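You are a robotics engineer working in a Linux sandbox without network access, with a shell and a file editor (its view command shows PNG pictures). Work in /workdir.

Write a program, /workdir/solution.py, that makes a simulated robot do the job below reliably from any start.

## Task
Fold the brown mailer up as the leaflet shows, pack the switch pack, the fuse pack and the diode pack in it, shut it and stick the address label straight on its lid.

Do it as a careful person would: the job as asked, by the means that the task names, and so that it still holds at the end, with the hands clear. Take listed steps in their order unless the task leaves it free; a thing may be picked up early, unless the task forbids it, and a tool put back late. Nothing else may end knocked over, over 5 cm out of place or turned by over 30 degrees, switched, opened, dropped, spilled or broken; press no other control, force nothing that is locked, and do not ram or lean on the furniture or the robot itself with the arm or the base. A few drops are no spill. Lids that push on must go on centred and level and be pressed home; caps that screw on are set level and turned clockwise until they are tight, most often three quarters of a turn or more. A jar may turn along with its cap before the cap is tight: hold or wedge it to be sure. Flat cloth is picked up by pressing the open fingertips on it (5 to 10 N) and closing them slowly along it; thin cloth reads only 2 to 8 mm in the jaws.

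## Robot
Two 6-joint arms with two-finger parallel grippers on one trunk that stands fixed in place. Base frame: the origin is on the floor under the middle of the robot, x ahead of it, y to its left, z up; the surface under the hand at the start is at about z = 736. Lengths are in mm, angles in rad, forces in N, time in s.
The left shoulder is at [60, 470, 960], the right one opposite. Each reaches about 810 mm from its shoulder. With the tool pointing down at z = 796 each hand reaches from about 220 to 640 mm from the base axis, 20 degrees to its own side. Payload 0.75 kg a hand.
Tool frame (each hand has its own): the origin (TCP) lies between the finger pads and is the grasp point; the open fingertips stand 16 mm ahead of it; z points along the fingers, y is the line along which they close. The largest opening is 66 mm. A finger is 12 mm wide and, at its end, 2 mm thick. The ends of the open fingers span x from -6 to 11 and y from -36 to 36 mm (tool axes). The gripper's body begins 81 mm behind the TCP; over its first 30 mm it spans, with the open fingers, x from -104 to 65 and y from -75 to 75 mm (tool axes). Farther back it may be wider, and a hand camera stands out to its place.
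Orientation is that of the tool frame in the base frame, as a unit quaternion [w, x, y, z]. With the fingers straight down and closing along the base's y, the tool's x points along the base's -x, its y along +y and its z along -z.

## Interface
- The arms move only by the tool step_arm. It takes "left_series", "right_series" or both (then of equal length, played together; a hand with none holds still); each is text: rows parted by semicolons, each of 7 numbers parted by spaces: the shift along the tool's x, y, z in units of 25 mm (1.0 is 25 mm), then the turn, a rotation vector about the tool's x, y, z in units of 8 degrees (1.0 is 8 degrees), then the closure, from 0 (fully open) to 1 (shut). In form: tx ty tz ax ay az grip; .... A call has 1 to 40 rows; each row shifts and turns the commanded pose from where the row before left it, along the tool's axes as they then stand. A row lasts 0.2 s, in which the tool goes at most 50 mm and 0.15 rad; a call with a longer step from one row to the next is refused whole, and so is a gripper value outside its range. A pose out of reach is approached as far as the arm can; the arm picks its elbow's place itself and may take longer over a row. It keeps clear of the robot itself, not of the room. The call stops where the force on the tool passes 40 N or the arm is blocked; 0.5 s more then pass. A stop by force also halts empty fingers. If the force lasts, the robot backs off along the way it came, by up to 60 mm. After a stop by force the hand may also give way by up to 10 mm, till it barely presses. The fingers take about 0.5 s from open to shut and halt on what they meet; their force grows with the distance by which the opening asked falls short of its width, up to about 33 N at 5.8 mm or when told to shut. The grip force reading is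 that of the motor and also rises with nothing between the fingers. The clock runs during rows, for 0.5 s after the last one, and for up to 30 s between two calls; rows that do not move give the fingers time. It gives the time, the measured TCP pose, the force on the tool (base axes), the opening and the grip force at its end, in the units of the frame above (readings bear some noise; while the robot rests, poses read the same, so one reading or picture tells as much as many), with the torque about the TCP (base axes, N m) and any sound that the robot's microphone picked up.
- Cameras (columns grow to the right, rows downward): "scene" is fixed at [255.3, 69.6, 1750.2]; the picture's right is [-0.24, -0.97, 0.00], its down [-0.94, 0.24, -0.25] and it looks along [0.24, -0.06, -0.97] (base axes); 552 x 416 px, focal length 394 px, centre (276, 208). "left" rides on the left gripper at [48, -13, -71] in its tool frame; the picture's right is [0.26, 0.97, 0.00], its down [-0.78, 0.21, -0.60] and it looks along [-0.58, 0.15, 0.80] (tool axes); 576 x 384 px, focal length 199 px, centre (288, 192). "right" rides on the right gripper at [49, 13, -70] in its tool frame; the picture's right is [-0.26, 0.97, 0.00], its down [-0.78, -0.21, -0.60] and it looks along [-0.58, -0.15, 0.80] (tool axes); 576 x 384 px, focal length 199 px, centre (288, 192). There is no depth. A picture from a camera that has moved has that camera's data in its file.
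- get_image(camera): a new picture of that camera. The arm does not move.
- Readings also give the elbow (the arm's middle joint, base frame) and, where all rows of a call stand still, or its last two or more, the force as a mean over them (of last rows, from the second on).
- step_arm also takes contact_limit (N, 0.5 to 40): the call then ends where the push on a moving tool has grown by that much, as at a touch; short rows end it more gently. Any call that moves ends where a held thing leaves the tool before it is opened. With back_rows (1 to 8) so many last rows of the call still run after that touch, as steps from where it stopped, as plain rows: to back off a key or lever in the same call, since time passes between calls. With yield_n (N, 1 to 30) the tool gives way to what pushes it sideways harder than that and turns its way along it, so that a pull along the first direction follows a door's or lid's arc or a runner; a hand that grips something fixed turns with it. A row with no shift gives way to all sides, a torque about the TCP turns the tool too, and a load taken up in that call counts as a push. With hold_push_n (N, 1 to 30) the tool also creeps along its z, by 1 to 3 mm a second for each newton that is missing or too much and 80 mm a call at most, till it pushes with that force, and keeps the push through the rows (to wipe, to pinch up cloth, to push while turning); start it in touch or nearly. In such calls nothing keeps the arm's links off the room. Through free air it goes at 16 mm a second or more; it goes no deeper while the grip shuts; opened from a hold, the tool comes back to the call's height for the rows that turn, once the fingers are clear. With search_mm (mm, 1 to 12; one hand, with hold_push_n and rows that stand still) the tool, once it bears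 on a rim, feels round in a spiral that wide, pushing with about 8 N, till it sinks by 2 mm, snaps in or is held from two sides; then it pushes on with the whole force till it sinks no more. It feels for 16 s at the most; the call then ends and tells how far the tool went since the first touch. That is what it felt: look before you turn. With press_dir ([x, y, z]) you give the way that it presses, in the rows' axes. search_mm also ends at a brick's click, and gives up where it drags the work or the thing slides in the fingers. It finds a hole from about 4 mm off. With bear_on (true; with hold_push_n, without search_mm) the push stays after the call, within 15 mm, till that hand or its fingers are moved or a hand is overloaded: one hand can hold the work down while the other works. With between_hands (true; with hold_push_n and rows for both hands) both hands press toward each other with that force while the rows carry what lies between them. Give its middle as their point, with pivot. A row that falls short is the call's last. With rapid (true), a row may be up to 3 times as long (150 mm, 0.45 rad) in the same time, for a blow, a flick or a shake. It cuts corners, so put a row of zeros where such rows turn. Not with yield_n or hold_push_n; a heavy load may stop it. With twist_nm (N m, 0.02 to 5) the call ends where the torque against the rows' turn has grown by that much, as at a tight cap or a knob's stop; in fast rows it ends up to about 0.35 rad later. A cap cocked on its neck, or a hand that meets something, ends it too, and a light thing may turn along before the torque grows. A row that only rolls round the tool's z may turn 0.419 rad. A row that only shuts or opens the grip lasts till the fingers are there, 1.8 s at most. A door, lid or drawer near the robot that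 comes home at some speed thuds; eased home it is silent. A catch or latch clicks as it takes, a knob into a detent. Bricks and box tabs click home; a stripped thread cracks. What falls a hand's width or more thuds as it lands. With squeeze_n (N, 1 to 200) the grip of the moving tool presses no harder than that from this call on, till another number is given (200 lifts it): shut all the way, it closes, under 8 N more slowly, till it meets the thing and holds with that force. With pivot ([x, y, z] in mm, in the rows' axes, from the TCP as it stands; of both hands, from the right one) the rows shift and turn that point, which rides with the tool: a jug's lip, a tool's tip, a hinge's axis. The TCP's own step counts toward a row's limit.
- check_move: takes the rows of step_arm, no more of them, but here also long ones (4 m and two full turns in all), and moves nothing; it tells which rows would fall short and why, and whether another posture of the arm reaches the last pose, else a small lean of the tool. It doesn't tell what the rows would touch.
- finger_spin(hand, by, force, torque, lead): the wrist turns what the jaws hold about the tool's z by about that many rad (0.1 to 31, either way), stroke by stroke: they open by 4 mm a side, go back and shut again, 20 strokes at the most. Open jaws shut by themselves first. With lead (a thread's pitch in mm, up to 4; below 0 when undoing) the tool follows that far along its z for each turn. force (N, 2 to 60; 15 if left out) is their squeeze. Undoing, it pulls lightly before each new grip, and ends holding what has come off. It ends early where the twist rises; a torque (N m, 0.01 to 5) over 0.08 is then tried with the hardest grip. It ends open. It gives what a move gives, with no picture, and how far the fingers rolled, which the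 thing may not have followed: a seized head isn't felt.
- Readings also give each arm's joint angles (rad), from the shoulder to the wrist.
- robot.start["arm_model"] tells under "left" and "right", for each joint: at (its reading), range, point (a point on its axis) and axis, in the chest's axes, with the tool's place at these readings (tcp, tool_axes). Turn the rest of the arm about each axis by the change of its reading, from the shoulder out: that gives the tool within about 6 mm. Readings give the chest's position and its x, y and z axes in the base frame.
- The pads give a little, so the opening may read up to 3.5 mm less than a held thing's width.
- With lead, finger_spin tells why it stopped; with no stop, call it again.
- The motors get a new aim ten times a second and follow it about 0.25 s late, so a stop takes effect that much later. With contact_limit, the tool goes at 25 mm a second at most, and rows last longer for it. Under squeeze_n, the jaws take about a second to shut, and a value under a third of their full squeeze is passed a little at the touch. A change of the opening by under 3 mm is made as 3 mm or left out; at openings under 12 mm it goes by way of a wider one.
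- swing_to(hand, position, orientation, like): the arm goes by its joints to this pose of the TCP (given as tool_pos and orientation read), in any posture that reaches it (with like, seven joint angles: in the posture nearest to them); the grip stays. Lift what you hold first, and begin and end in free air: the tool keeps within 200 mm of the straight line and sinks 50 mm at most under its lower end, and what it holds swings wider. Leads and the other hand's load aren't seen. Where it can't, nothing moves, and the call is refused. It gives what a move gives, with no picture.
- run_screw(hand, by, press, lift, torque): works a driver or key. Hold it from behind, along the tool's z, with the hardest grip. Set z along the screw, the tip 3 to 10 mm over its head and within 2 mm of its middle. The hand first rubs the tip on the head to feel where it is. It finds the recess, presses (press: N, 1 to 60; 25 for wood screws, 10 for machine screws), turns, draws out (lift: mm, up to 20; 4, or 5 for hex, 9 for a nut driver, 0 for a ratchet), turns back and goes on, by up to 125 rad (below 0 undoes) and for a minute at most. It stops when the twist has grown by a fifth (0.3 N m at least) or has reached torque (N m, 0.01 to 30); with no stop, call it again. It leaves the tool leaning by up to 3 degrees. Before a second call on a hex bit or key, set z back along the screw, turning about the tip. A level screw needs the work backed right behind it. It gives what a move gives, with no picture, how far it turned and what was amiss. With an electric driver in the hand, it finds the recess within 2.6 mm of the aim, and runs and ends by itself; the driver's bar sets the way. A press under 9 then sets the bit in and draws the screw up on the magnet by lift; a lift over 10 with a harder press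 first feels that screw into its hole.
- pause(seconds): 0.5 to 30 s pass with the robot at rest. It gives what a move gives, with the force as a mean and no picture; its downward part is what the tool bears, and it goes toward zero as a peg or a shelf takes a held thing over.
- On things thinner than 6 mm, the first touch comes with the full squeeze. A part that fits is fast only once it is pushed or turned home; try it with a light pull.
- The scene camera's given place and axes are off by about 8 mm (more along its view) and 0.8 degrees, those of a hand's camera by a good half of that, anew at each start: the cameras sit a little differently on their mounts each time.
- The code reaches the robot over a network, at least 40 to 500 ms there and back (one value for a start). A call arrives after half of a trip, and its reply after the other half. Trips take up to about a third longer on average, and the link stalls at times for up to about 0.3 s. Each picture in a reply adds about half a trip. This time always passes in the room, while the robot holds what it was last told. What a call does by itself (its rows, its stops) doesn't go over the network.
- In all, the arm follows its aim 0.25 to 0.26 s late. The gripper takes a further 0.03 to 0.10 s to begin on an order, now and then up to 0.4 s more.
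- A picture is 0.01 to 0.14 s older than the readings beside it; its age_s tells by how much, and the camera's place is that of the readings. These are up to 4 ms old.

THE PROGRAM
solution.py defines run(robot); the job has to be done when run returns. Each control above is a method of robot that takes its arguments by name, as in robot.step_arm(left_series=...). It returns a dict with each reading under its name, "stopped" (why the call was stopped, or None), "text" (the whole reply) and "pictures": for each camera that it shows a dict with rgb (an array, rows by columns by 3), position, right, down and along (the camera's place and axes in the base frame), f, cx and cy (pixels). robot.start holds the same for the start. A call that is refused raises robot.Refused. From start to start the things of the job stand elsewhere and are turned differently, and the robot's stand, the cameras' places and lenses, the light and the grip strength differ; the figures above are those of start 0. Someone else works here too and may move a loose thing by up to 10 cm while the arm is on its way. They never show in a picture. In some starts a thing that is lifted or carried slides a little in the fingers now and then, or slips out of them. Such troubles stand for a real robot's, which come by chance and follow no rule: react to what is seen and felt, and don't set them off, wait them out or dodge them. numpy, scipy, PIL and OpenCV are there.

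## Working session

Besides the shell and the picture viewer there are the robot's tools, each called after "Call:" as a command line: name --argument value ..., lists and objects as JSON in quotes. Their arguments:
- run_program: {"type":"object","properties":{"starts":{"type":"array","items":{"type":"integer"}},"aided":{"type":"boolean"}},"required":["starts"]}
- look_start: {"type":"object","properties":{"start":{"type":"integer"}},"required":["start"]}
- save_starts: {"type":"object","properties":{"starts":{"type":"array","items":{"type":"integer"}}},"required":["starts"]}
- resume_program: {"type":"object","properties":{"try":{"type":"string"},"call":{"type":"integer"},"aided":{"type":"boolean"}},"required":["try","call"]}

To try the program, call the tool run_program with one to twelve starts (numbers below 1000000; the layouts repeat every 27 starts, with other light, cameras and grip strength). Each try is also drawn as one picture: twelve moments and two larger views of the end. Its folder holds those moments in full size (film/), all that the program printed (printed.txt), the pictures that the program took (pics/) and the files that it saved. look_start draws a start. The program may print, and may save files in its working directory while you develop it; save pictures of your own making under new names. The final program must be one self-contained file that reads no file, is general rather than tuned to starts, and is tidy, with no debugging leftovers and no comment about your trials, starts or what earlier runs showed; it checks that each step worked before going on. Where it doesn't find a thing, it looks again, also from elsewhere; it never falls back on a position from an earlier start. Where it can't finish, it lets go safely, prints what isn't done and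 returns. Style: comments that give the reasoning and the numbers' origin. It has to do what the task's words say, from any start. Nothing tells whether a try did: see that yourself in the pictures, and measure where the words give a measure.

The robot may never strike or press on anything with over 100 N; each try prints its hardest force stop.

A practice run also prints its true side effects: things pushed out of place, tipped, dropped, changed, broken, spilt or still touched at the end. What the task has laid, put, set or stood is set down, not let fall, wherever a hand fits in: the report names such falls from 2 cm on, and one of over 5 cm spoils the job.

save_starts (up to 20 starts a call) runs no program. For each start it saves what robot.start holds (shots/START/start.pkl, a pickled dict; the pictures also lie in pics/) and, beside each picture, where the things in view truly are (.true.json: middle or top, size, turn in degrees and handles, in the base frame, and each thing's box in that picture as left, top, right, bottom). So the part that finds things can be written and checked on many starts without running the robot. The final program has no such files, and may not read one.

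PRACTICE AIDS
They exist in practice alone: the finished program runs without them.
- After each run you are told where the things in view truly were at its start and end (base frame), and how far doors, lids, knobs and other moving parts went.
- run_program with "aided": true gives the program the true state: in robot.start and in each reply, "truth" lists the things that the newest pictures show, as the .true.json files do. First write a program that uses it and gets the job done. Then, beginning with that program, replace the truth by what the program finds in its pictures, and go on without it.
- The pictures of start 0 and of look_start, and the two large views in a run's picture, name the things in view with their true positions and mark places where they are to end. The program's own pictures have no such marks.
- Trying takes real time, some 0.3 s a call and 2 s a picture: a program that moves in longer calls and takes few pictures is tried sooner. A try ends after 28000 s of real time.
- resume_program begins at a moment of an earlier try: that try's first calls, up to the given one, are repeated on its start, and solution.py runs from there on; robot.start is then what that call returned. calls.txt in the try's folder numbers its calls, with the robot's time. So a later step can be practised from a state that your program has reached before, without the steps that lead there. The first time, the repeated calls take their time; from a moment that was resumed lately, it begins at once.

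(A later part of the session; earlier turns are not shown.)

```bash
cd /workdir && ls && wc -l src/*.py && cat src/75_packing.py
```

```text
all.sh
build.py
dev
go.sh
j.sh
k.sh
l.sh
lg.sh
lib.py
mock
mock_old
pics
runs
shots
solution.py
src
src_ctx6
start0
tru.py
v
w.sh
    24 src/00_head.py
    99 src/10_geometry.py
   181 src/20_mailer.py
    98 src/30_kinematics.py
   247 src/35_arms.py
   180 src/40_vision.py
   117 src/45_shape.py
   172 src/50_room.py
   351 src/55_strokes.py
   221 src/58_planning.py
   224 src/60_bench.py
   189 src/65_handling.py
   141 src/70_folding.py
   138 src/75_packing.py
   199 src/80_fetching.py
   143 src/90_job.py
  2724 total
# ---------------------------------------------------------------------------
# The packs and the label
# ---------------------------------------------------------------------------
# A grip is the tool's pose in the frame of a thing, which lies in the middle
# of its top.  Grips take the place of the axes in a stroke's ways.

TRAY = Mailer().bent({name: 90 for name in NAMES if 'wall' in name or 'ear' in name})
NOWHERE = Mailer(shift(1e4 * X))  # for strokes that are not told in the mailer's frame
# The packs go in side by side, in this order, and close together, as the lid's wings need the room at both ends.
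# For each: the x at which it enters, the x at which it ends, and how far above the floor it is let go.
# No finger fits between two packs, so the tips stay just above the neighbour's top.
PACK_PLACES = {'switch pack': (-32, -32, 3), 'fuse pack': (14, 2, 8), 'diode pack': (41, 37, 8)}
# Where the leaflet has the label, on the outside of the lid.
LABEL_PLACE = turn(X, 180, (0, 82, 0)) @ shift(18 * X)
LABEL_SLOPE = 13  # of the hand that takes the label; any flatter, and it would meet the table


def grips(spots, azimuths, elevations, rolls):
    ways = all_ways(spots, azimuths, elevations, rolls)
    return ways._replace(axes=placed(ways.axes, TIP, ways.spot), finger=np.where(ways.axes[:, 2, 1] > 0, -1, 1))


def pack_grips():
    """Across the pack, leaning along it: in the box the hand has to lean away from the lid."""
    return grips([(x, 0, -7) for x in (-14, -7, 0, 7, 14)], (0, 180), (67, 71, 75, 79, 83), [0])


def any_grips():
    """Across the pack, leaning far along it or a little to its side."""
    ways = grips([(0, 0, -10)], range(0, 360, 90), (55, 65, 75, 85), range(0, 360, 90))
    return some(ways, abs(ways.axes[:, 1, 1]) > 0.95)


def label_grips():
    """On the edge that overhangs the feeder."""
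    ways = grips([(x, -14, 0) for x in (-26, 0, 26)], np.arange(-150, -29, 15), [LABEL_SLOPE], (90, 270))
    return some(ways, abs(ways.spot[:, 0] + 34 * ways.axes[:, 0, 2]) < 13)


def height_of(name):
    return PACK_HEIGHT if name in PACKS else LABEL_HEIGHT


def width_of(name):
    return PACKS[name][1] if name in PACKS else 0.0


def taking(name, ways):
    """Pick a thing up.  This is told in a frame on the table under it.  The label is drawn off its feeder forward."""
    width, pose = width_of(name), shift(height_of(name) * Z)
    away = 10 * Z if name in PACKS else 14 * Z - 12 * Y

    def keys_for(shape, ways):
        around = Key(pose @ ways.axes, width + 22, shape, speed=30)
        held = around._replace(gap=max(width - 8, 0), wait=1.4)
        clear = held._replace(tool=shift(away) @ held.tool, wait=0.0)
        return [backed_off(around, 55, 5), backed_off(around, 18, 0), around, held, clear, backed_off(clear, 0, 40)]

    return Stroke(NOWHERE, ways._replace(cost=np.zeros(len(ways.cost))), keys_for, picking=True)


def pack_place(name):
    return lying(PACK_PLACES[name][1], 4, CARD + PACK_HEIGHT, 90)


def either_way(ways):
    """Each grip twice: follow is by how much the thing is turned where it ends."""
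    turns = np.repeat([0, 180], len(ways.cost))
    return some(ways, np.tile(np.arange(len(ways.cost)), 2))._replace(follow=turns, cost=np.zeros(len(turns)))


def stow_pack(name, ways, toll):
    """Lower a pack into the box and move it to its place, which pushes its neighbour along."""
    width, (entry, end, hover) = width_of(name), PACK_PLACES[name]
    walls = [f'{side} {part}' for side in SIDES for part in ('wall top', 'inner wall')]

    def keys_for(shape, ways):
        def key(x):
            # The fingers widen upward, so near a wall the hand has to lean away from it.
            lean = turn(Y, -1.5 * np.sign(x) * max(abs(x) + width / 2 - 50, 0))
            pose = shift([x, 4, CARD + PACK_HEIGHT + hover]) @ lean @ turn(Z, 90 + ways.follow)
            return Key(pose @ ways.axes, width - 8, shape, walls, 20)

        entered, down = key(entry), key(end)
        free = down._replace(gap=width + 6, wait=0.8)
        return [backed_off(entered, 45, 45 - hover), backed_off(entered, 0, 22 - hover), entered, down, free,
                backed_off(free, 0, 20)._replace(speed=40), backed_off(free, 45, 45)._replace(gap=OPEN)]

    return Task([Stroke(TRAY, either_way(ways), keys_for, toll=toll)])


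def stick_label(shape, ways, toll):
    """Lay the label on the lid, far edge first, so steeply that the lower finger clears the box.  The other
    hand presses it on, well away from the fingers that hold it.  Then these let go and slide out."""
    def keys_for(shape, ways):
        place = shape.frame['lid'] @ LABEL_PLACE @ turn(Z, ways.follow)
        tool = place @ ways.axes @ turn(X, -14 * ways.finger, TIP)
        ahead = unit(tool[:, :3, 2] * LEVEL)
        length = np.max([dot(apply(place, corner) - apply(tool, TIP), ahead) for corner in rectangle_corners(LABEL)], 0)
        # The far edge sticks where it lands.  The hand swings down about it, or it would shove the box round.
        arc = [Key(shift(length[:, None] * ((1 - cosd(slope)) * ahead + sind(slope) * Z)) @ tool, 0, shape, NAMES, 12)
               for slope in (29, 21, 13, 5)]
        free = arc[-1]._replace(tool=arc[-1].tool @ shift(-7 * np.outer(ways.finger, Y)), gap=14.0, wait=0.4)
        out = free._replace(tool=shift(-30 * ahead) @ free.tool, wait=0.0)
        return [backed_off(arc[0], 0, 32), backed_off(arc[0], 0, 12), *arc, free, out, backed_off(out, 50, 20)]

    ways, place = either_way(ways), shape.frame['lid'] @ LABEL_PLACE
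    # Upside down the label is as straight, but it is better if it reads like the print on the lid.
    ways = ways._replace(spot=apply(place @ turn(Z, ways.follow) @ ways.axes, TIP), cost=ways.follow / 60)
    spots = apply(place, [(x, y, 0) for x in (-22, 0, 22) for y in (-14, 14)])
    return Task([Stroke(shape, ways, keys_for, toll=toll), pressing(shape, spots, push=-8 * Z)], no_nearer_than(27))


def press_label(shape, pose):
    """Dab the label down all over; rubbing would drag the box along."""
    spots = apply(pose, [(x, y, 0) for x in (0, 14, 28, -14, -28) for y in (0, 16, -16)])

    def keys_for(shape, ways):
        dabs = [Key(touching(ways.axes, 1, 0, spot, -Z), 0, shape, speed=25, push=-7 * Z, wait=0.4) for spot in spots]
        hops = [key for dab in dabs for key in (backed_off(dab, 0, 8), dab, backed_off(dab, 0, 8))]
        return [backed_off(dabs[0], 20, 25), *hops, backed_off(dabs[0], 60, 10)._replace(gap=OPEN)]

    return Task([Stroke(shape, all_ways(spots[:1], ALL_ROUND[::2], (54, 68, 80), UPPER_ROLLS), keys_for)])


def delivery(shape, name, ways, toll):
    return stow_pack(name, ways, toll) if name in PACKS else stick_label(shape, ways, toll)


def only(chosen):
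    """A toll that leaves a stroke to one arm."""
    return lambda arm, ways, stations: 0 if arm is chosen else np.inf


def blocking(shape, stations, balls):
    """By station and set of balls: inf where the mailer is in their way, else 0."""
    balls = moved_balls(inverse(stations)[:, None], balls.reshape(-1, 4)).reshape(len(stations), *balls.shape)
    return np.where((shape.distance(balls[..., :3]) - balls[..., 3]).min(-1) > 20, 0, np.inf)
```

```bash
cd /workdir && cat src/80_fetching.py src/90_job.py
```

```text
# ---------------------------------------------------------------------------
# Fetching and packing
# ---------------------------------------------------------------------------

PACK_SQUEEZE = 12  # the packs are light cartons
# The arms can work together only with the mailer near this point; the flat blank reaches 270 mm from its bottom's middle.
WORK_CENTRE, WORK_RADIUS = (380, -130), 320


class Packer(Handler):
    def anchor(self, name):
        return self.things[name] @ shift(-height_of(name) * Z)

    def errand(self, shape, name):
        """The delivery of a thing that has yet to be picked up.  That has its own cost, and needs room."""
        def toll(arm, ways, stations):
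            stroke = taking(name, ways)
            return (way_costs(self.room, arm, stroke, anchor[None]) / 2
                    + blocking(shape, stations, swept_balls(arm, stroke, slice(None), anchor)))

        anchor = self.anchor(name)
        return delivery(shape, name, taking(name, pack_grips() if name in PACKS else label_grips()).ways, toll)

    def want(self, name):
        self.wanted = name
        self.room.put_packs(self.things, name)

    def fetch(self, name):
        """Slide the mailer to where it can take the thing, then pick that up with the grip that suits."""
        self.want(name)
        task = self.errand(self.shape, name)
        suitable, anyhow = taking(name, task.strokes[0].ways), taking(name, any_grips())
        if self.within_reach(name, suitable):
            arm, stroke, way, _ = self.arrange(task)[0]
            self.pick_up(name, Part(arm, taking(name, some(stroke.ways, [way])), 0, self.anchor(name)))
            return
        for move, *how in ((self.carry_over, anyhow, suitable, 60, 360),
                           (self.draw_out, pressing(NOWHERE, [PACK_HEIGHT * Z], push=-9 * Z), anyhow, 50, 0)):
            if name in PACKS and (parts := self.new_place(name, *how)):
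                needed = np.vstack([swept_balls(*part) for part in parts])[None]
                self.arrange(stow_pack(name, pack_grips(), lambda arm, ways, stations: blocking(self.shape, stations, needed)))
                return move(name, *parts)
        raise Setback(f'the {name} is out of reach')

    def within_reach(self, name, stroke):
        return any(np.isfinite(way_costs(self.room, arm, stroke, self.anchor(name)[None])).any() for arm in self.rig.arms)

    def pick_up(self, name, part):
        """The thing is looked at again from close by."""
        arm, rig, first = part.arm, self.rig, self.keys(part)[0]
        self.deploy({arm: (arm.solve(first.tool), first.gap)})
        if name in PACKS:
            score, pose = spot_closely(rig.view(arm), name, ON_TABLE, part.anchor @ shift(PACK_HEIGHT * Z))
            if score < SURE:
                del self.things[name]
                raise Setback(f'the {name} is not where it was')
            part, rig.squeeze = part._replace(anchor=pose @ shift(-PACK_HEIGHT * Z)), PACK_SQUEEZE
        keys = self.keys(part)
        self.reach_in(part)
        rig.move(self.path(part, keys[2:3]))
        arm.load = Load(name, some(part.stroke.ways, [part.way]), width_of(name), part.anchor)
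        rig.move(self.path(part, keys[3:4]))
        if arm.reading('gripper_width') > arm.load.width + 4:
            self.let_go(arm)
            rig.move(Path(arm).wait(0.8, gap=keys[2].gap))
            raise Setback(f'the {name} is askew in the hand')
        rig.move(self.path(part, keys[4:]))
        del self.things[name]

    def new_place(self, name, stroke, then, spread, turning, nuisance=lambda spots: 0):
        """Find a place to which the stroke can bring a pack, turning it by up to that much, and
        at which the next stroke can take it.  Gives the parts for both places, or nothing."""
        old, room = self.anchor(name), self.room
        spots = old @ lying(*self.random.normal(0, spread, (2, 3000)), 0, self.random.uniform(0, turning, 3000))
        balls = moved_balls(spots, np.array([[0, 0, 0, 50.0]]))
        if not turning:  # the pack is slid, so nothing may lie between
            balls = np.hstack([balls, (balls + np.r_[old[:3, 3], 10]) / 2])
        spots = spots[(room.clearance(balls) > 0) & (room.from_edge[room.cells(balls[:, 0])] > 45)]
        costs = np.array([way_costs(room, arm, stroke, old[None]) + way_costs(room, arm, stroke, spots)
                          + (least_costs(room, arm, then, spots) + Stations.apart(spots, old) / 100 + nuisance(spots))[:, None]
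                          for arm in self.rig.arms])
        if costs.min(initial=np.inf) == np.inf:
            return []
        arm, chosen, way = np.unravel_index(costs.argmin(), costs.shape)
        return [Part(self.rig.arms[arm], stroke, way, anchor) for anchor in (old, spots[chosen])]

    def make_room(self):
        """Move the packs out of the space in which the blank is turned and folded, where that gains much."""
        def remoteness(poses):
            return norm(poses[..., :2, 3] - WORK_CENTRE)

        def nuisance(spots, least):
            worth = (remoteness(spots) > least) & (spots[:, 1, 3] > WORK_CENTRE[1]) & (self.mailer.distance(spots[:, :3, 3]) > 60)
            return np.where(worth, np.maximum(WORK_RADIUS + 60 - remoteness(spots), 0) / 12, np.inf)

        self.put_back()
        for name in PACKS.keys() - self.things.keys():
            self.find(name)
        for distance, name in sorted((remoteness(self.things[name]), name) for name in PACKS.keys() & self.things.keys()):
            self.want(name)
            if distance < WORK_RADIUS and (parts := self.new_place(name, taking(name, any_grips()), taking(name, pack_grips()),
                                                                   130, 360, partial(nuisance, least=distance + 55))):
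                self.carry_over(name, *parts)
        self.want(None)
        self.park()
        self.look()
        self.cleared = True

    def put_back(self):
        """Return what a hand holds to where it came from."""
        for arm in self.rig.arms:
            if arm.load:
                self.set_down(Part(arm, taking(arm.load.name, arm.load.grip), 0, arm.load.origin))

    def carry_over(self, name, start, end):
        self.pick_up(name, start)
        self.set_down(end)

    def draw_out(self, name, start, end):
        """Slide a pack that no grip reaches by a fingertip on its top."""
        arm = start.arm
        self.deploy({arm: (arm.solve(self.keys(start)[0].tool), 0)})
        self.take_hold(start)
        self.rig.move(self.path(end, [self.keys(end)[2]._replace(speed=30)]))
        self.things[name] = end.anchor @ shift(PACK_HEIGHT * Z)
        self.lift_off(arm)
        self.park()
        self.look()

    def set_down(self, part):
        """The reverse of picking up."""
        arm, keys = part.arm, self.keys(part)[::-1]
        self.travel({arm: (arm.solve(keys[0].tool), arm.gap)})
        self.rig.move(self.path(part, keys[:4]).wait(0.6))
        self.things[arm.load.name] = part.anchor @ shift(height_of(arm.load.name) * Z)
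        self.let_go(arm)
        self.rig.move(self.path(part, keys[4:]))

    def deliver(self, name):
        """Bring a pack or the label to its place, from wherever it has got to."""
        for _ in range(3):  # a pack may first have to be drawn out and turned
            if name in self.things:
                self.fetch(name)
        for arm in self.rig.arms:
            if arm.load and name in PACKS:
                self.perform(self.engage(stow_pack(name, arm.load.grip, only(arm))))
                self.let_go(arm)
            elif arm.load:
                self.apply_label(arm)
        pose = self.find(name)
        if name == 'label' and name not in self.things:
            self.perform(self.engage(press_label(self.shape, inverse(self.mailer.pose) @ pose)))
        if name not in self.things:
            self.delivered.add(name)

    def views_of(self, targets):
        """Ever more pictures: from where the cameras are, then from above each target."""
        yield from map(self.rig.view, self.rig.arms)
        self.park()
        yield self.rig.view()
        for target, arm in itertools.product(targets, self.rig.arms):
            for posture in self.viewpoints(arm, target, (200, 320), 60, (60, 88))[:1]:
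                self.deploy({arm: (posture, OPEN)})
                yield self.rig.view(arm)

    def find(self, name):
        """Look for a thing at its place in or on the mailer, and else wherever it may lie about."""
        place = self.mailer.pose @ pack_place(name) if name in PACKS else self.mailer.frame['lid'] @ LABEL_PLACE
        around = [place[:3, 3] + offset for offset in (0, 160 * Y, 160 * X, -160 * Y, -160 * X)]
        for view in self.views_of(around):
            score, pose = spot_closely(view, name, ON_CARD, place)
            if score > SURE:
                return pose
            score, pose = spot_loose(view, name, self.rig.table_z)
            if score > SURE:
                self.things[name] = pose
                return pose
        raise Setback(f'the {name} is not in sight')

    def apply_label(self, arm):
        """The label may have shifted in the fingers, so the scene camera checks it while it hovers over the lid."""
        rig, grip = self.rig, arm.load.grip
        worker, presser = self.arrange(stick_label(self.shape, grip, only(arm)))
        if not self.approach([worker]):
            raise Setback('the mailer has moved')
        meant = arm.tool() @ turn(X, -LABEL_SLOPE * grip.finger[0], TIP) @ inverse(grip.axes[0])
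        score, found = spot_closely(rig.view(), 'label', ON_CARD, meant)
        if score < SURE:
            self.let_go(arm)
            raise Setback('the label is not in the hand')
        worker.stroke.ways.axes[worker.way] = inverse(found) @ meant @ grip.axes[0]
        self.take_hold(worker)
        keys = self.keys(worker)
        rig.move(self.path(worker, keys[3:-3]))
        self.travel({presser.arm: (presser.arm.solve(self.keys(presser)[0].tool), 0)})
        self.take_hold(presser)
        self.let_go(arm)
        rig.move(self.path(worker, keys[-3:]))
        self.lift_off(presser.arm)
# ---------------------------------------------------------------------------
# The job
# ---------------------------------------------------------------------------

# task(shape) is what the hands do, outcome the angles at which the hinges usually come to rest after it,
# done(shape) the test of success, and action how the step is carried out, unless it is a plain stroke.
Step = namedtuple('Step', 'name task outcome done action', defaults=[None])
TRIES = 6


def past(limits):
    """The test whether any of these hinges is bent by more than its limit."""
    return lambda shape: any(shape.angles[name] > limit for name, limit in limits.items())


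def tray_steps(latched):
    ears = {name: 30 for name in NAMES if name.endswith('ear')}
    yield Step('tip the blank up', tip_up, {'bottom': 38, 'back wall': 38, 'front wall': 8}, lambda shape: shape.slope('front wall') > 22)
    yield Step('fold the front wall', fold_front_wall, {'bottom': 0, 'front wall': 80}, past({'front wall': 65, **ears}))
    yield Step('lay the blank down', lay_down, {'bottom': 0}, lambda shape: shape.angles['bottom'] < 10)
    yield Step('fold the back wall', fold_back_wall, {'back wall': 80, 'lid': 0}, past({'back wall': 68, **ears}))
    for side in SIDES:
        outer, top, inner = side_panels(side)
        back, front = (f'{side} {end} ear' for end in ENDS)
        yield Step(f'fold the {back}', partial(fold_back_ear, side=side), {back: 85}, past({back: 68, outer: 22}))
        yield Step(f'crease the {top}', partial(crease_top, side=side), {outer: 0, top: 51}, lambda shape, name=inner: shape.slope(name) > 35)
        yield Step(f'fold the {front}', partial(fold_front_ear, side=side), {front: 88}, past({front: 68, outer: 22}))
        if side == 'right':
            yield Step(f'set the {side} side up', partial(roll_side, side=side), side_angles(side, 45, 75, 0), past({outer: 22}))
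        rolled = dict.fromkeys(held_by(side), 90)
        yield Step(f'roll the {side} side in', partial(roll_side, side=side), rolled, partial(Mailer.locked, side=side))
        yield Step(f'press the {side} side home', partial(press_side, side=side), rolled, lambda shape, side=side: side in latched)


def lid_steps():
    for side in SIDES:
        wing = f'{side} wing'
        yield Step(f'fold the {wing}', partial(fold_wing, side=side), {wing: 93}, past({wing: 85, 'lid': 60}))
    yield Step('crease the tuck flap', crease_tuck, {'tuck': 45}, past({'tuck': 30}))
    yield Step('shut the lid', shut_lid, {'lid': 90, 'tuck': 90}, past({'lid': 68}))
    yield Step('press the lid home', press_lid, {'lid': 90, 'tuck': 90}, lambda shape: shape.shut)


class Job(Packer):
    def __init__(self, robot):
        super().__init__(robot)
        self.tries = Counter()
        self.attempted = {}  # the outcome of a stroke that was begun and has not been seen to work

    def steps_left(self):
        steps = [Step('make room', None, {}, lambda shape: self.cleared, self.make_room), *tray_steps(self.latched),
                 *(self.carrying(f'pack the {name}', name) for name in PACK_PLACES),
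                 *lid_steps(), self.carrying('stick the label on', 'label')]
        laden = any(arm.load for arm in self.rig.arms)
        return [step for step in steps if not step.done(self.mailer or Mailer()) and (step.action or not laden)]

    def carrying(self, title, name):
        return Step(title, partial(self.errand, name=name), {}, lambda shape: name in self.delivered, partial(self.deliver, name))

    def fold(self, step, following):
        def later(shape):
            for other in following:
                yield other.task(shape)
                shape = shape.bent(other.outcome)

        task = step.task(self.shape)
        for stroke in task.strokes:  # what has failed twice is tried in other ways
            stroke.ways.cost[:] += max(self.tries[step.name] - 2, 0) * self.random.uniform(-1, 1, len(stroke.ways.cost))
        # Neither the tipped blank nor the shut box is easy to move, so the step after these is provided for at once.
        parts = self.engage(task, later(self.shape.bent(step.outcome)), together=step.task in (tip_up, shut_lid))
        clicks, angles, self.attempted = self.rig.clicks, self.mailer.angles, step.outcome
        self.perform(parts, task.lift)
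        self.mailer = self.mailer.bent(angles)  # a wall that was held upright sinks back
        if self.inspect(step.outcome) < 0:
            raise Setback('the mailer does not look as expected')
        for side in SIDES:
            # A tab that is home already makes no click, however often it is pressed.
            home = self.rig.clicks > clicks or self.tries[f'press the {side} side home'] > 1
            if home and f'{side} inner wall' in step.outcome and self.mailer.slope(f'{side} inner wall') > 235:
                self.latched.add(side)
                self.mailer = self.mailer.bent(step.outcome)
        if not step.done(self.mailer):
            raise Setback('it has not worked')
        self.attempted = {}

    def work(self):
        upset = False
        while steps := self.steps_left():
            step = steps[0]
            try:
                if upset:
                    self.recover(self.attempted)
                    self.attempted, upset = {}, False
                    continue
                self.count(step.name)
                if step.action:
                    step.action()
                else:
                    self.fold(step, steps[1:])
            except Setback as trouble:
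                print(f'While trying to {step.name}: {trouble}.')
                if upset:
                    self.count('recover')
                upset = True

    def count(self, name):
        self.tries[name] += 1
        if self.tries[name] > TRIES:
            raise GiveUp(f'{TRIES} tries to {name} have failed')

    def set_up(self):
        """At the start the hands hang high above the table, so they can go straight to their parking places."""
        self.rig.move(*[Path(arm).through(joint_line(arm.q, PARKED[arm.name])) for arm in self.rig.arms])
        while True:
            self.count('calibrate')
            try:
                return self.calibrate()
            except Setback as trouble:
                print(f'While calibrating: {trouble}.')
                if self.room:
                    self.get_clear()

    def finish(self):
        """Put back what is still in a hand, get clear and tell what is left undone."""
        try:
            self.put_back()
            if self.room:
                self.get_clear()
        except (Setback, GiveUp) as trouble:
            print(f'While finishing: {trouble}.')
        left = [step.name for step in self.steps_left()]
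        print('Not done: ' + ', '.join(left) + '.' if left else 'The mailer is packed, shut and labelled.')


def run(robot):
    job = Job(robot)
    try:
        job.set_up()
        job.work()
    except (Setback, GiveUp, robot.Refused) as trouble:
        print(f'Giving up: {trouble}.')
    finally:
        job.finish()
```

```bash
cd /workdir && cat src/00_head.py src/35_arms.py
```

```text
"""Fold the brown mailer, pack it, shut it and label it.

Lengths are in mm and forces in N.  Joint angles are in rad, all other angles
in degrees.  A pose is a 4 x 4 matrix; most helpers also take stacks of them.
"""
import copy
import itertools
import re
from collections import Counter, namedtuple
from functools import cached_property, partial

import cv2
import numpy as np
from scipy import ndimage, optimize, sparse
from scipy.sparse.csgraph import dijkstra
from scipy.spatial.transform import Rotation


class Setback(Exception):
    """A step went wrong in such a way that a new look and a new try may help."""


class GiveUp(Exception):
    """The job cannot be finished."""
# ---------------------------------------------------------------------------
# Driving the arms
# ---------------------------------------------------------------------------

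# The servos are springs (N m per rad): to push, a joint is sent past its place.
STIFFNESS = np.array([170.0, 250.0, 230.0, 70.0, 150.0, 25.0])
# The weights of upper arm, forearm and hand: the joint that carries each, its place along the link, and N.
WEIGHTS = (1, 200, 7.8), (2, 170, 7.4), (5, 80, 8.8)
# A joint sags under its load, and friction, which grows with the load, leaves it short of its command.
SAG = np.array([2, 3, 2, 2, 2, 2]) / 1000  # rad per N m
FRICTION = np.array([2.5, 2, 2, 2.5, 4.5, 2.5]) / 1000  # rad
LOAD_FRICTION = np.array([1.9, 2.1, 1.4, 1.9, 1.9, 1.9]) / 1000  # rad per N m
MOTOR_LOW = np.array([-3.0, -1.7, 0.1, -3.04, 0.15, -3.04])
MOTOR_HIGH = np.array([3.0, 1.405, 2.88, 3.04, 2.19, 3.04])
ROW_SECONDS, ROW_SHIFT, ROW_TURN, CALL_ROWS = 0.2, 49.0, 0.147, 40
NO_PUSH = np.zeros(3)

# One step of a path: joints, opening of the fingers, force that the tip exerts.
Row = namedtuple('Row', 'q gap push')
# What a hand carries, how it holds it, and how wide that is between the fingers.
Load = namedtuple('Load', 'name grip width origin')
FULL_SQUEEZE = 200
# With these joints a hand hangs high, near its shoulder, where it hides no part of the work from the scene camera.
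PARKED = {name: np.array([swing, -0.09, 1.78, 0.0, 1.45, 0.0]) for name, swing in (('left', 0.0), ('right', -0.6))}


class Arm:
    """One arm.  Its joint angles are the true ones: the readings plus their calibrated errors."""

    def __init__(self, name, reply):
        self.name, self.shoulder, self.reply = name, SHOULDER[name], reply
        self.nominal_mount = inverse(self.reported()) @ camera_pose(reply['pictures'][name])
        self.set_errors(np.zeros(18))
        self.sent = self.reported()
        self.habits = np.zeros((2, 6))  # this arm's own extra sag and friction, as shares of the usual friction
        self.load = None
        self.restart()

    @property
    def parked(self):
        return PARKED[self.name], OPEN

    def set_errors(self, errors):
        """Errors of the joints' zeros, of the camera's mount and of the arm's foot, six each."""
        self.zero = errors[:6]
        self.mount = self.nominal_mount @ nudge(errors[6:12])
        self.foot = self.usual_foot = shift(self.shoulder) @ nudge(errors[12:]) @ shift(-self.shoulder)

    def restart(self):
        """Go on from the measured pose."""
        self.q, self.sense, self.trim, self.push = self.joints(), np.zeros(6), np.zeros(6), NO_PUSH
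        self.gap = float(np.clip(self.reading('gripper_width'), 0, OPEN))

    def reading(self, key):
        return np.array(self.reply[f'{self.name}_{key}'], float)

    def reported(self):
        axes = Rotation.from_quat(np.roll(self.reading('orientation'), -1))
        return pose_of(axes.as_matrix(), self.reading('tool_pos'))

    def joints(self):
        return backward(self.shoulder, self.reported()) + self.zero

    def tool(self, q=None):
        """The tool's true pose, at the measured joints unless others are given."""
        return self.foot @ forward(self.shoulder, self.joints() if q is None else q)

    def solve(self, tool):
        return backward(self.shoulder, inverse(self.foot) @ tool)

    def balls(self, q, gap, which=slice(None)):
        frames = link_frames(self.shoulder, q)
        return np.concatenate([moved_balls(self.foot @ frames[-1], hand_balls(gap, which)),
                               moved_balls(self.foot @ frames[2], FOREARM_BALLS)], -2)

    def torques(self, link, point, force):
        """What a force at this point of a link (6: the tool) does to the joints, in N m."""
        frames = np.array(link_frames(self.shoulder, self.q))
        moments = np.cross(apply(frames[link], point) - frames[:6, :3, 3], force) / 1000
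        return dot(rotate(frames[:6], JOINT_AXES), moments) * (np.arange(6) <= link)

    def command(self, row):
        """The pose to ask for so that the arm ends up at the row's joints with the row's push."""
        self.sense = np.clip(self.sense + (row.q - self.q) / 0.001, -1, 1)
        self.q, self.gap, self.push = row
        load = sum(self.torques(link, place * Z, -weight * Z) for link, place, weight in WEIGHTS)
        effort = self.torques(6, TIP, row.push)
        # Pressing down takes the arm's weight off the joints, and with it most of their friction.
        self.friction, rubbing = (FRICTION + LOAD_FRICTION * abs(net) for net in (load, load - effort))
        lead = (self.friction * self.habits[0] - SAG * load + rubbing * self.sense * (1 + self.habits[1])
                + effort / STIFFNESS + self.trim)
        return forward(self.shoulder, np.clip(row.q - self.zero + lead, MOTOR_LOW, MOTOR_HIGH))

    def learn(self):
        """After a long move through free air: adapt to how far it missed."""
        miss = np.clip((self.q - self.joints()) / self.friction, -1, 1)
        self.habits += 0.1 * np.array([miss, miss * self.sense])


class Path:
    """Rows for one arm, built up from where it was last sent."""

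    def __init__(self, arm, rows=()):
        self.arm, self.rows = arm, list(rows)
        self.last = rows[-1] if rows else Row(arm.q, arm.gap, arm.push)

    def through(self, joints, gap=None, push=None):
        """Opening and push change evenly on the way."""
        first = self.last
        gap, push = first.gap if gap is None else gap, first.push if push is None else np.asarray(push)
        for k, q in enumerate(joints, 1):
            share = k / len(joints)
            self.last = Row(q, first.gap + (gap - first.gap) * share, first.push + (push - first.push) * share)
            self.rows.append(self.last)
        return self

    def line(self, tool, speed=100.0, point=TIP, gap=None, push=None):
        start = self.arm.tool(self.last.q)
        rows = max(norm(apply(tool, point) - apply(start, point)) / (speed * ROW_SECONDS),
                   norm(twist_of(inverse(start) @ tool)[:3]) / 0.1)
        joints = self.arm.solve(between(start, tool, np.linspace(0, 1, int(rows) + 2)[1:], point))
        if joint_margin(joints).min() < -0.06 or abs(np.diff([self.last.q, *joints], axis=0)).max() > 0.6:
            raise Setback(f'the {self.arm.name} arm cannot follow a line')
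        return self.through(joints, gap, push)

    def by(self, offset, speed=100.0, **changes):
        return self.line(shift(offset) @ self.arm.tool(self.last.q), speed, **changes)

    def wait(self, seconds=ROW_SECONDS, **changes):
        return self.through([self.last.q] * round(seconds / ROW_SECONDS), **changes)


def joint_line(a, b):
    """Joints from a (left out) to b, in steps of at most 35 mm and 0.13 rad of the tool."""
    tools = forward(np.zeros(3), np.linspace(a, b, 13))
    steps = twist_of(inverse(tools[:-1]) @ tools[1:])
    rows = 12 * max(norm(steps[:, :3]).max() / 0.13, norm(steps[:, 3:]).max() / 35)
    return np.linspace(a, b, int(max(rows, abs(b - a).max() / 0.2)) + 2)[1:]


class Rig:
    """The robot's two arms and three cameras."""

    def __init__(self, robot):
        self.robot = robot
        self.left, self.right = self.arms = [Arm(name, robot.start) for name in SHOULDER]
        self.scene_pose = camera_pose(robot.start['pictures']['scene'])
        self.table_colours = {}
        self.table_z = 736.0  # from the robot's description; calibration replaces it
        self.clicks, self.squeeze = 0, FULL_SQUEEZE
        self.resynchronise()

    def other(self, arm):
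        return self.right if arm is self.left else self.left

    def take(self, reply):
        for arm in self.arms:
            arm.reply = reply
        self.clicks += 'click' in reply.get('heard', '')

    def move(self, *paths):
        """Play the paths of one or both arms together."""
        paths = [path for path in paths if path.rows]
        if not paths:
            return
        for path in paths:
            joints, gaps, _ = map(np.array, zip(*path.rows))
            tools = path.arm.tool(joints)
            if (apply(tools, TIP)[:, 2] - abs(tools[:, 2, 1]) * gaps / 2).min() < self.table_z - 6:
                raise Setback('a move would have led into the table')
        # The last row is given twice, so that the arm is at rest when it is read.
        count, rows = max(len(path.rows) for path in paths) + 1, {path.arm: path.rows for path in paths}
        self.play([[(arm.command(rows[arm][:k + 1][-1]) if arm in rows else arm.sent, arm.gap) for arm in self.arms]
                   for k in range(count)])
        for arm in self.arms:
            # The pads give, so the opening may read 3.5 mm less than the load's width.
            if arm.load and arm.reading('gripper_width') < arm.load.width - 5:
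                name, arm.load, self.squeeze = arm.load.name, None, FULL_SQUEEZE
                raise Setback(f'the {name} is not in the hand')

    def play(self, commands):
        """Send commands, each a pose and an opening for either arm, as rows that are short enough."""
        while commands:
            series, sources = ([], []), []
            while commands and len(sources) < CALL_ROWS:
                sources.append(commands)
                steps = np.array([twist_of(inverse(arm.sent) @ pose) for arm, (pose, _) in zip(self.arms, commands[0])])
                parts = int(max(norm(steps[:, :3]).max() / ROW_TURN, norm(steps[:, 3:]).max() / ROW_SHIFT)) + 1
                for arm, step, (_, gap), rows in zip(self.arms, steps / parts, commands[0], series):
                    numbers = (*step[3:] / 25, *np.degrees(step[:3]) / 8, np.clip(1 - gap / OPEN, 0, 1))
                    rows.append(' '.join(f'{number:.6f}' for number in numbers))
                    arm.sent = arm.sent @ nudge(step)
                commands = commands[1:] if parts == 1 else commands
            reply = self.robot.step_arm(left_series=';'.join(series[0]), right_series=';'.join(series[1]),
                                        squeeze_n=self.squeeze)
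            self.take(reply)
            if reply['stopped'] or 'out of reach' in reply['text']:
                self.resynchronise()
                # Card that brushes both fingers counts as a thing held and lost; the move can go on from there.
                brushed = re.search(r'row (\d+).*held thing left', reply['stopped'] or '')
                if not brushed:
                    for arm in self.arms:
                        arm.restart()
                    raise Setback(f"a move was cut short ({str(reply['stopped'] or 'out of reach')[:60]})")
                commands = sources[:int(brushed[1])][-1]

    def resynchronise(self):
        """Rows are relative, so the commanded pose has to be known.  A swing to where the tool is sets it."""
        for arm in self.arms:
            arm.sent = arm.reported()
            try:
                self.take(self.robot.swing_to(
                    hand=arm.name, position=arm.sent[:3, 3].tolist(), like=arm.reading('joint angles').tolist(),
                    orientation=np.roll(Rotation.from_matrix(arm.sent[:3, :3]).as_quat(), 1).tolist()))
            except self.robot.Refused:
                pass

    def pause(self, seconds):
        self.take(self.robot.pause(seconds=seconds))

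    def settle(self, *arms, within=0.8):
        """In free air: correct what friction has left of the last move."""
        # An error is put down partly to a bias and partly to the friction, of which a short jerk meets less.
        trims = {arm: (arm.trim.copy(), -0.15 * arm.friction) for arm in arms}
        for to_bias, to_friction in [(0.5, 0)] + 5 * [(0.3, 0.3)]:
            paths = []
            for arm, (bias, friction) in trims.items():
                goal, now = arm.q, arm.joints()
                if norm(apply(arm.tool(now), TIP) - apply(arm.tool(goal), TIP)) > within:
                    # Joints within a count of their encoders are left alone.  About half of an error is chance.
                    off = (goal - now) * (abs(goal - now) > [0.0012, 0.0012, 0.0015, 0.004, 0.003, 0.01])
                    bias += to_bias * off
                    friction += to_friction * off * arm.sense
                    arm.trim = np.where(off, np.clip(bias + friction * np.sign(off), -0.02, 0.02), arm.trim)
                    arm.q = goal - off
                    paths.append(Path(arm).through([goal]))
            if not paths:
                return
            self.move(*paths)

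    def view(self, arm=None):
        """A new picture from an arm's camera, or from the scene camera."""
        name = arm.name if arm else 'scene'
        picture = self.robot.get_image(camera=name)['pictures'][name]
        if name not in self.table_colours:
            self.table_colours[name] = table_colour(picture)
        return View(picture, arm.tool() @ arm.mount if arm else self.scene_pose, self.table_colours[name])
```

```bash
cd /workdir && cat src/65_handling.py; cat dev/lab.py dev/lab2.py go.sh
```

```text
# ---------------------------------------------------------------------------
# Handling the mailer
# ---------------------------------------------------------------------------

# Card grips the table about as hard as it is pressed on it, and a fingertip grips card a little better.
DRAGGING_FORCE = 13.0
NEAR = 14  # sliding is too rough to bring the mailer any nearer to a station


class Handler(Bench):
    def keys(self, part):
        """A part's keys in the room, for the mailer as it is known now."""
        pose = self.mailer.pose if part.anchor is None else part.anchor
        return [key._replace(tool=pose @ key.tool, push=rotate(pose, key.push))
                for key in part.stroke.single(part.way, self.shape)]

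    def path(self, part, keys):
        path = Path(part.arm)
        for key in keys:
            path.line(key.tool, key.speed, fingertip(part.stroke.ways.finger[part.way], key.gap), key.gap, key.push)
            path.wait(key.wait)
        return path

    def approach(self, parts):
        """Bring the hands to their first keys.  Tells whether the mailer is still where it was."""
        firsts = {part.arm: self.keys(part)[0] for part in parts}
        self.deploy({arm: (arm.solve(key.tool), key.gap) for arm, key in firsts.items()})
        before = self.mailer.pose
        self.look(*firsts)
        return Stations.apart(before, self.mailer.pose) < 12

    def engage(self, task, later=(), together=0):
        """Make ready for a task.  Gives the arms' parts."""
        for later in itertools.tee(later):
            parts = self.arrange(task, later, together)
            if self.approach(parts):
                return parts
        raise Setback('the mailer keeps moving')

    def arrange(self, task, later=(), together=0):
        """Slide the mailer, if need be, to where the task and later ones can be done."""
        room, arms = self.room, self.rig.arms
        goal, shunned, room.nudging = None, [], False
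        for attempt in range(20):
            here = self.mailer.pose
            cost, parts = cast_task(room, arms, task, here)
            later, soon, tasks = itertools.tee(later, 3)
            if goal is None and cost < 7 and all(cast_task(room, arms, other, here)[0] < 7
                                                 for other in itertools.islice(soon, together)):
                return parts
            stations = Stations(room, arms, self.mailer, shunned)
            arrived = goal is not None and Stations.apart(here, stations.poses[goal]) < NEAR
            if parts and (arrived or len(shunned) > 1 or attempt > 15):
                return parts
            if goal is None or arrived or stations.effort[goal] == np.inf:
                goal = stations.best_for(itertools.chain([task], tasks), self.random, 0 if parts else NEAR + 4)
            if parts and (goal is None or Stations.apart(here, stations.poses[goal]) < NEAR):
                return parts
            if goal is None and room.nudging:
                raise Setback('there is no place on the table where the arms can do this')
            if goal is None:
                room.nudging = True
            elif not self.slide(stations.track(goal)):
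                goal, shunned = None, shunned + [stations.track(goal)[:3][-1]]
        raise Setback('the mailer does not get to where it can be worked on')

    def reach_in(self, *parts):
        """The first two keys of a stroke are free of the card, so the aim can be corrected there."""
        for k, within in enumerate((4.0, 2.0)):
            self.rig.move(*[self.path(part, [self.keys(part)[k]]).wait() for part in parts])
            self.rig.settle(*[part.arm for part in parts], within=within)

    def take_hold(self, *parts):
        """Go as far as the third key.  The arms are stiff: if a push is to have the force meant,
        it has to be reckoned from the height at which the tip truly came to rest."""
        self.reach_in(*parts)
        self.rig.move(*[self.path(part, [self.keys(part)[2]]) for part in parts])
        pushing = [part.arm for part in parts if part.arm.push.any()]
        for arm in pushing:
            arm.trim[:3] = 0
        self.rig.move(*[Path(arm).by(Z * (apply(arm.tool(), TIP) - apply(arm.tool(arm.q), TIP))) for arm in pushing])

    def lift_off(self, *arms, gap=None):
        """Take the load off where the hands are, open them if a gap is given, and draw them back."""
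        self.rig.move(*[Path(arm).through([arm.joints()], push=NO_PUSH).wait(gap=gap).wait(0.6 if gap else 0).by(8 * Z, 40)
                        .line(shift(25 * Z) @ arm.tool() @ shift(-20 * Z)) for arm in arms])

    def let_go(self, arm):
        """Note that a hand has opened from its load."""
        arm.load, self.rig.squeeze = None, FULL_SQUEEZE

    def slide(self, track):
        """Slide the mailer along the track as far as one hold allows.  Tells whether there was a hold."""
        carry, parts, track = self.hold_for(track)
        if parts and self.approach(parts):
            carry(parts, np.concatenate([[self.mailer.pose], track[1:]]))
            self.look(*[part.arm for part in parts])
        return bool(parts)

    def hold_for(self, track):
        """The hold with which the mailer gets farthest: how it is used, its parts and its stretch of the track."""
        arms, shape = self.rig.arms, self.shape
        holds = [(self.tow, Task([stroke]), [arm], track) for stroke in handles(shape) for arm in arms[::-1]]
        spots, spread, middle = drag_spots(shape)
        if len(spots):
            both = Task([pressing(shape, spots, push=-DRAGGING_FORCE * Z)] * 2, no_nearer_than(spread))
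            # One fingertip can shift the mailer but not turn it.
            one = Task([pressing(shape, [middle], push=-DRAGGING_FORCE * Z)])
            straight = np.r_[True, np.cumprod(abs(wrap(yaw_of(track[1:]) - yaw_of(track[1]))) < 5) > 0]
            holds += [(self.drag, both, arms, track)]
            holds += [(self.drag, one, [arm], pose_of(track[0, :3, :3], track[straight, :3, 3])) for arm in arms]
        holds = [hold for hold in holds if not any(arm.load for arm in hold[2])]
        costs = [[holding_costs(self.room, *part, poses) for part in zip(users, task.strokes)] for _, task, users, poses in holds]
        for limit, least in ((5, min(len(track), 4)), (20, 2)):
            for count, ((carry, task, users, poses), cost) in itertools.product(range(len(track), least - 1, -1), zip(holds, costs)):
                if count <= len(poses) and Stations.apart(poses[0], poses[count - 1]) > 12:
                    cost, parts = pair_up(users, task, [c[count - 1] for c in cost], poses[:count][::-3])
                    if cost < limit:
                        return carry, parts, poses[:count]
        return None, None, track

    def drag(self, parts, track):
        """Drag the blank by the friction of fingertips, looking after every few steps whether it still follows."""
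        self.take_hold(*parts)
        holds = {arm: inverse(track[0]) @ arm.tool(arm.q) for arm, *_ in parts}
        poses = Stations.in_steps(track, 10)
        for first in range(0, len(poses) - 1, 6):
            leg, paths = poses[first:first + 7], [Path(arm) for arm in holds]
            for path, hold in zip(paths, holds.values()):
                for q, ahead in zip(path.arm.solve(leg[1:] @ hold), unit(np.diff(apply(leg @ hold, TIP), axis=0))):
                    path.through([q], push=DRAGGING_FORCE * (0.5 * ahead - Z))
            self.rig.move(*paths)
            self.mailer = self.mailer.at(leg[-1])
            self.look(*holds)
            if max(norm(apply(self.mailer.pose @ hold, TIP) - apply(arm.tool(), TIP)) for arm, hold in holds.items()) > 14:
                break
        self.lift_off(*holds)

    def tow(self, parts, track):
        """Take the mailer along by a flap.  That is lifted a little, so that the arm's sag does not press it on the table."""
        (part,), rig = parts, self.rig
        arm, keys = part.arm, self.keys(part)
        self.reach_in(part)
        tools = Stations.in_steps(track, 14) @ inverse(track[0]) @ keys[2].tool
        rig.move(self.path(part, keys[2:3]).by(4 * Z, 20).through(arm.solve(shift(4 * Z) @ tools)).by(-4 * Z, 20))
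        self.mailer = self.mailer.at(track[-1])
        rig.move(self.path(part, self.keys(part)[3:]))

    def get_clear(self):
        """From wherever a setback has left the hands: let go of the card and park."""
        for attempt in range(4):
            try:
                for arm in self.rig.arms:
                    tip = apply(arm.tool(), TIP)
                    if attempt or self.mailer.distance(tip) < arm.gap / 2 + 25 or tip[2] < self.rig.table_z + 40:
                        # Fingers that lie on the table have no room to open.
                        self.lift_off(arm, gap=None if arm.load or tip[2] < self.rig.table_z + 20 else max(arm.gap, 20))
                return self.park()
            except Setback as trouble:
                print(f'While getting clear: {trouble}.')
        raise GiveUp('the hands cannot get clear')

    def recover(self, outcome):
        """Get clear and look afresh, first from above and then from close by."""
        self.get_clear()
        if self.look() < 0:
            # The box looks much the same from behind, but no mishap turns it that far.
            _, found = search(self.rig.view(), self.mailer, 250, yaw_of(self.mailer.pose) + np.arange(-88, 89, 4))
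            self.look(guesses=[self.mailer, found])
        self.inspect(outcome, thorough=True)

    def perform(self, parts, lift=0):
        """Make the first part's stroke while the other hand, if it has a part, holds the mailer."""
        worker, *holders = parts
        self.take_hold(*holders)
        holds = [self.keys(holder)[2] for holder in holders]
        for hold in holds:
            self.mailer = self.mailer.bent(hold.shape.angles)
            self.look(worker.arm)
        if lift:
            self.rig.move(*[Path(holder.arm).wait(push=NO_PUSH).by(lift * Z, 40) for holder in holders])
        self.take_hold(worker)
        if lift:
            self.rig.move(*[Path(holder.arm).by(-lift * Z, 30).wait(0.4, push=hold.push) for holder, hold in zip(holders, holds)])
        keys = self.keys(worker)
        found = worker.arm.tool(worker.arm.q) @ inverse(keys[2].tool)
        self.rig.move(self.path(worker, [key._replace(tool=found @ key.tool) for key in keys[3:]]))
        for holder in holders:
            self.lift_off(holder.arm, gap=holder.stroke.keys[0].gap)
import sys,glob; sys.path[:0]=['/workdir']
from lib import *; from lp import entries
for d in sorted(glob.glob(f'/workdir/runs/{sys.argv[1]}*')):
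    T={}
    for e in entries(d.split('/')[-1]).values():
        t={x['name']:x for x in e.get('truth') or []}
        if 'address label' in t and 'brown mailer' in t: T=t; P=e['mailer']
    if not T: continue
    m,l=T['brown mailer'],T['address label']; M=lying(*m['centre'],m['yaw']); p=apply(inverse(M),l['centre'])
    if norm(p[:2])<80: print(d[-11:],p.round(1),'yaw',round(float(wrap(l['yaw']-m['yaw'],180)),1),'tilt',l.get('tilt'),'est err',round(float(wrap(yaw_of(P[0])-m['yaw'])),1))
import sys,glob; sys.path[:0]=['/workdir']
from lib import *; from lp import entries
for d in sum([sorted(glob.glob(f'/workdir/runs/{a}*')) for a in sys.argv[1:]],[]):
    o=[];last=None
    for n,e in entries(d.split('/')[-1]).items():
        t={x['name']:x for x in e.get('truth') or []}
        if 'address label' in t and 'brown mailer' in t and e['call']=='step_arm' and e['mailer']:
            m,l=t['brown mailer'],t['address label']; P=e['mailer'][0]; p=apply(inverse(P),l['centre'])
            if norm(p[:2])<80:
                s=f"{p[2]:.0f}:{wrap(l['yaw']-yaw_of(P),180):.0f}/{l.get('tilt',0)} M{wrap(m['yaw']-yaw_of(P)):.0f}"
                if s!=last: o.append(s)
                last=s
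    print(d[-11:],*o,sep='|')
#!/bin/bash
# go.sh tail state : build and dry-run
cd /workdir; [ -n "$2" ] && echo "${@:2}" > dev/resume.txt; python3 build.py dev/aid.py dev/$1.py && python3 dev/mock.py | tail -${N:-14} | cut -c1-200
```

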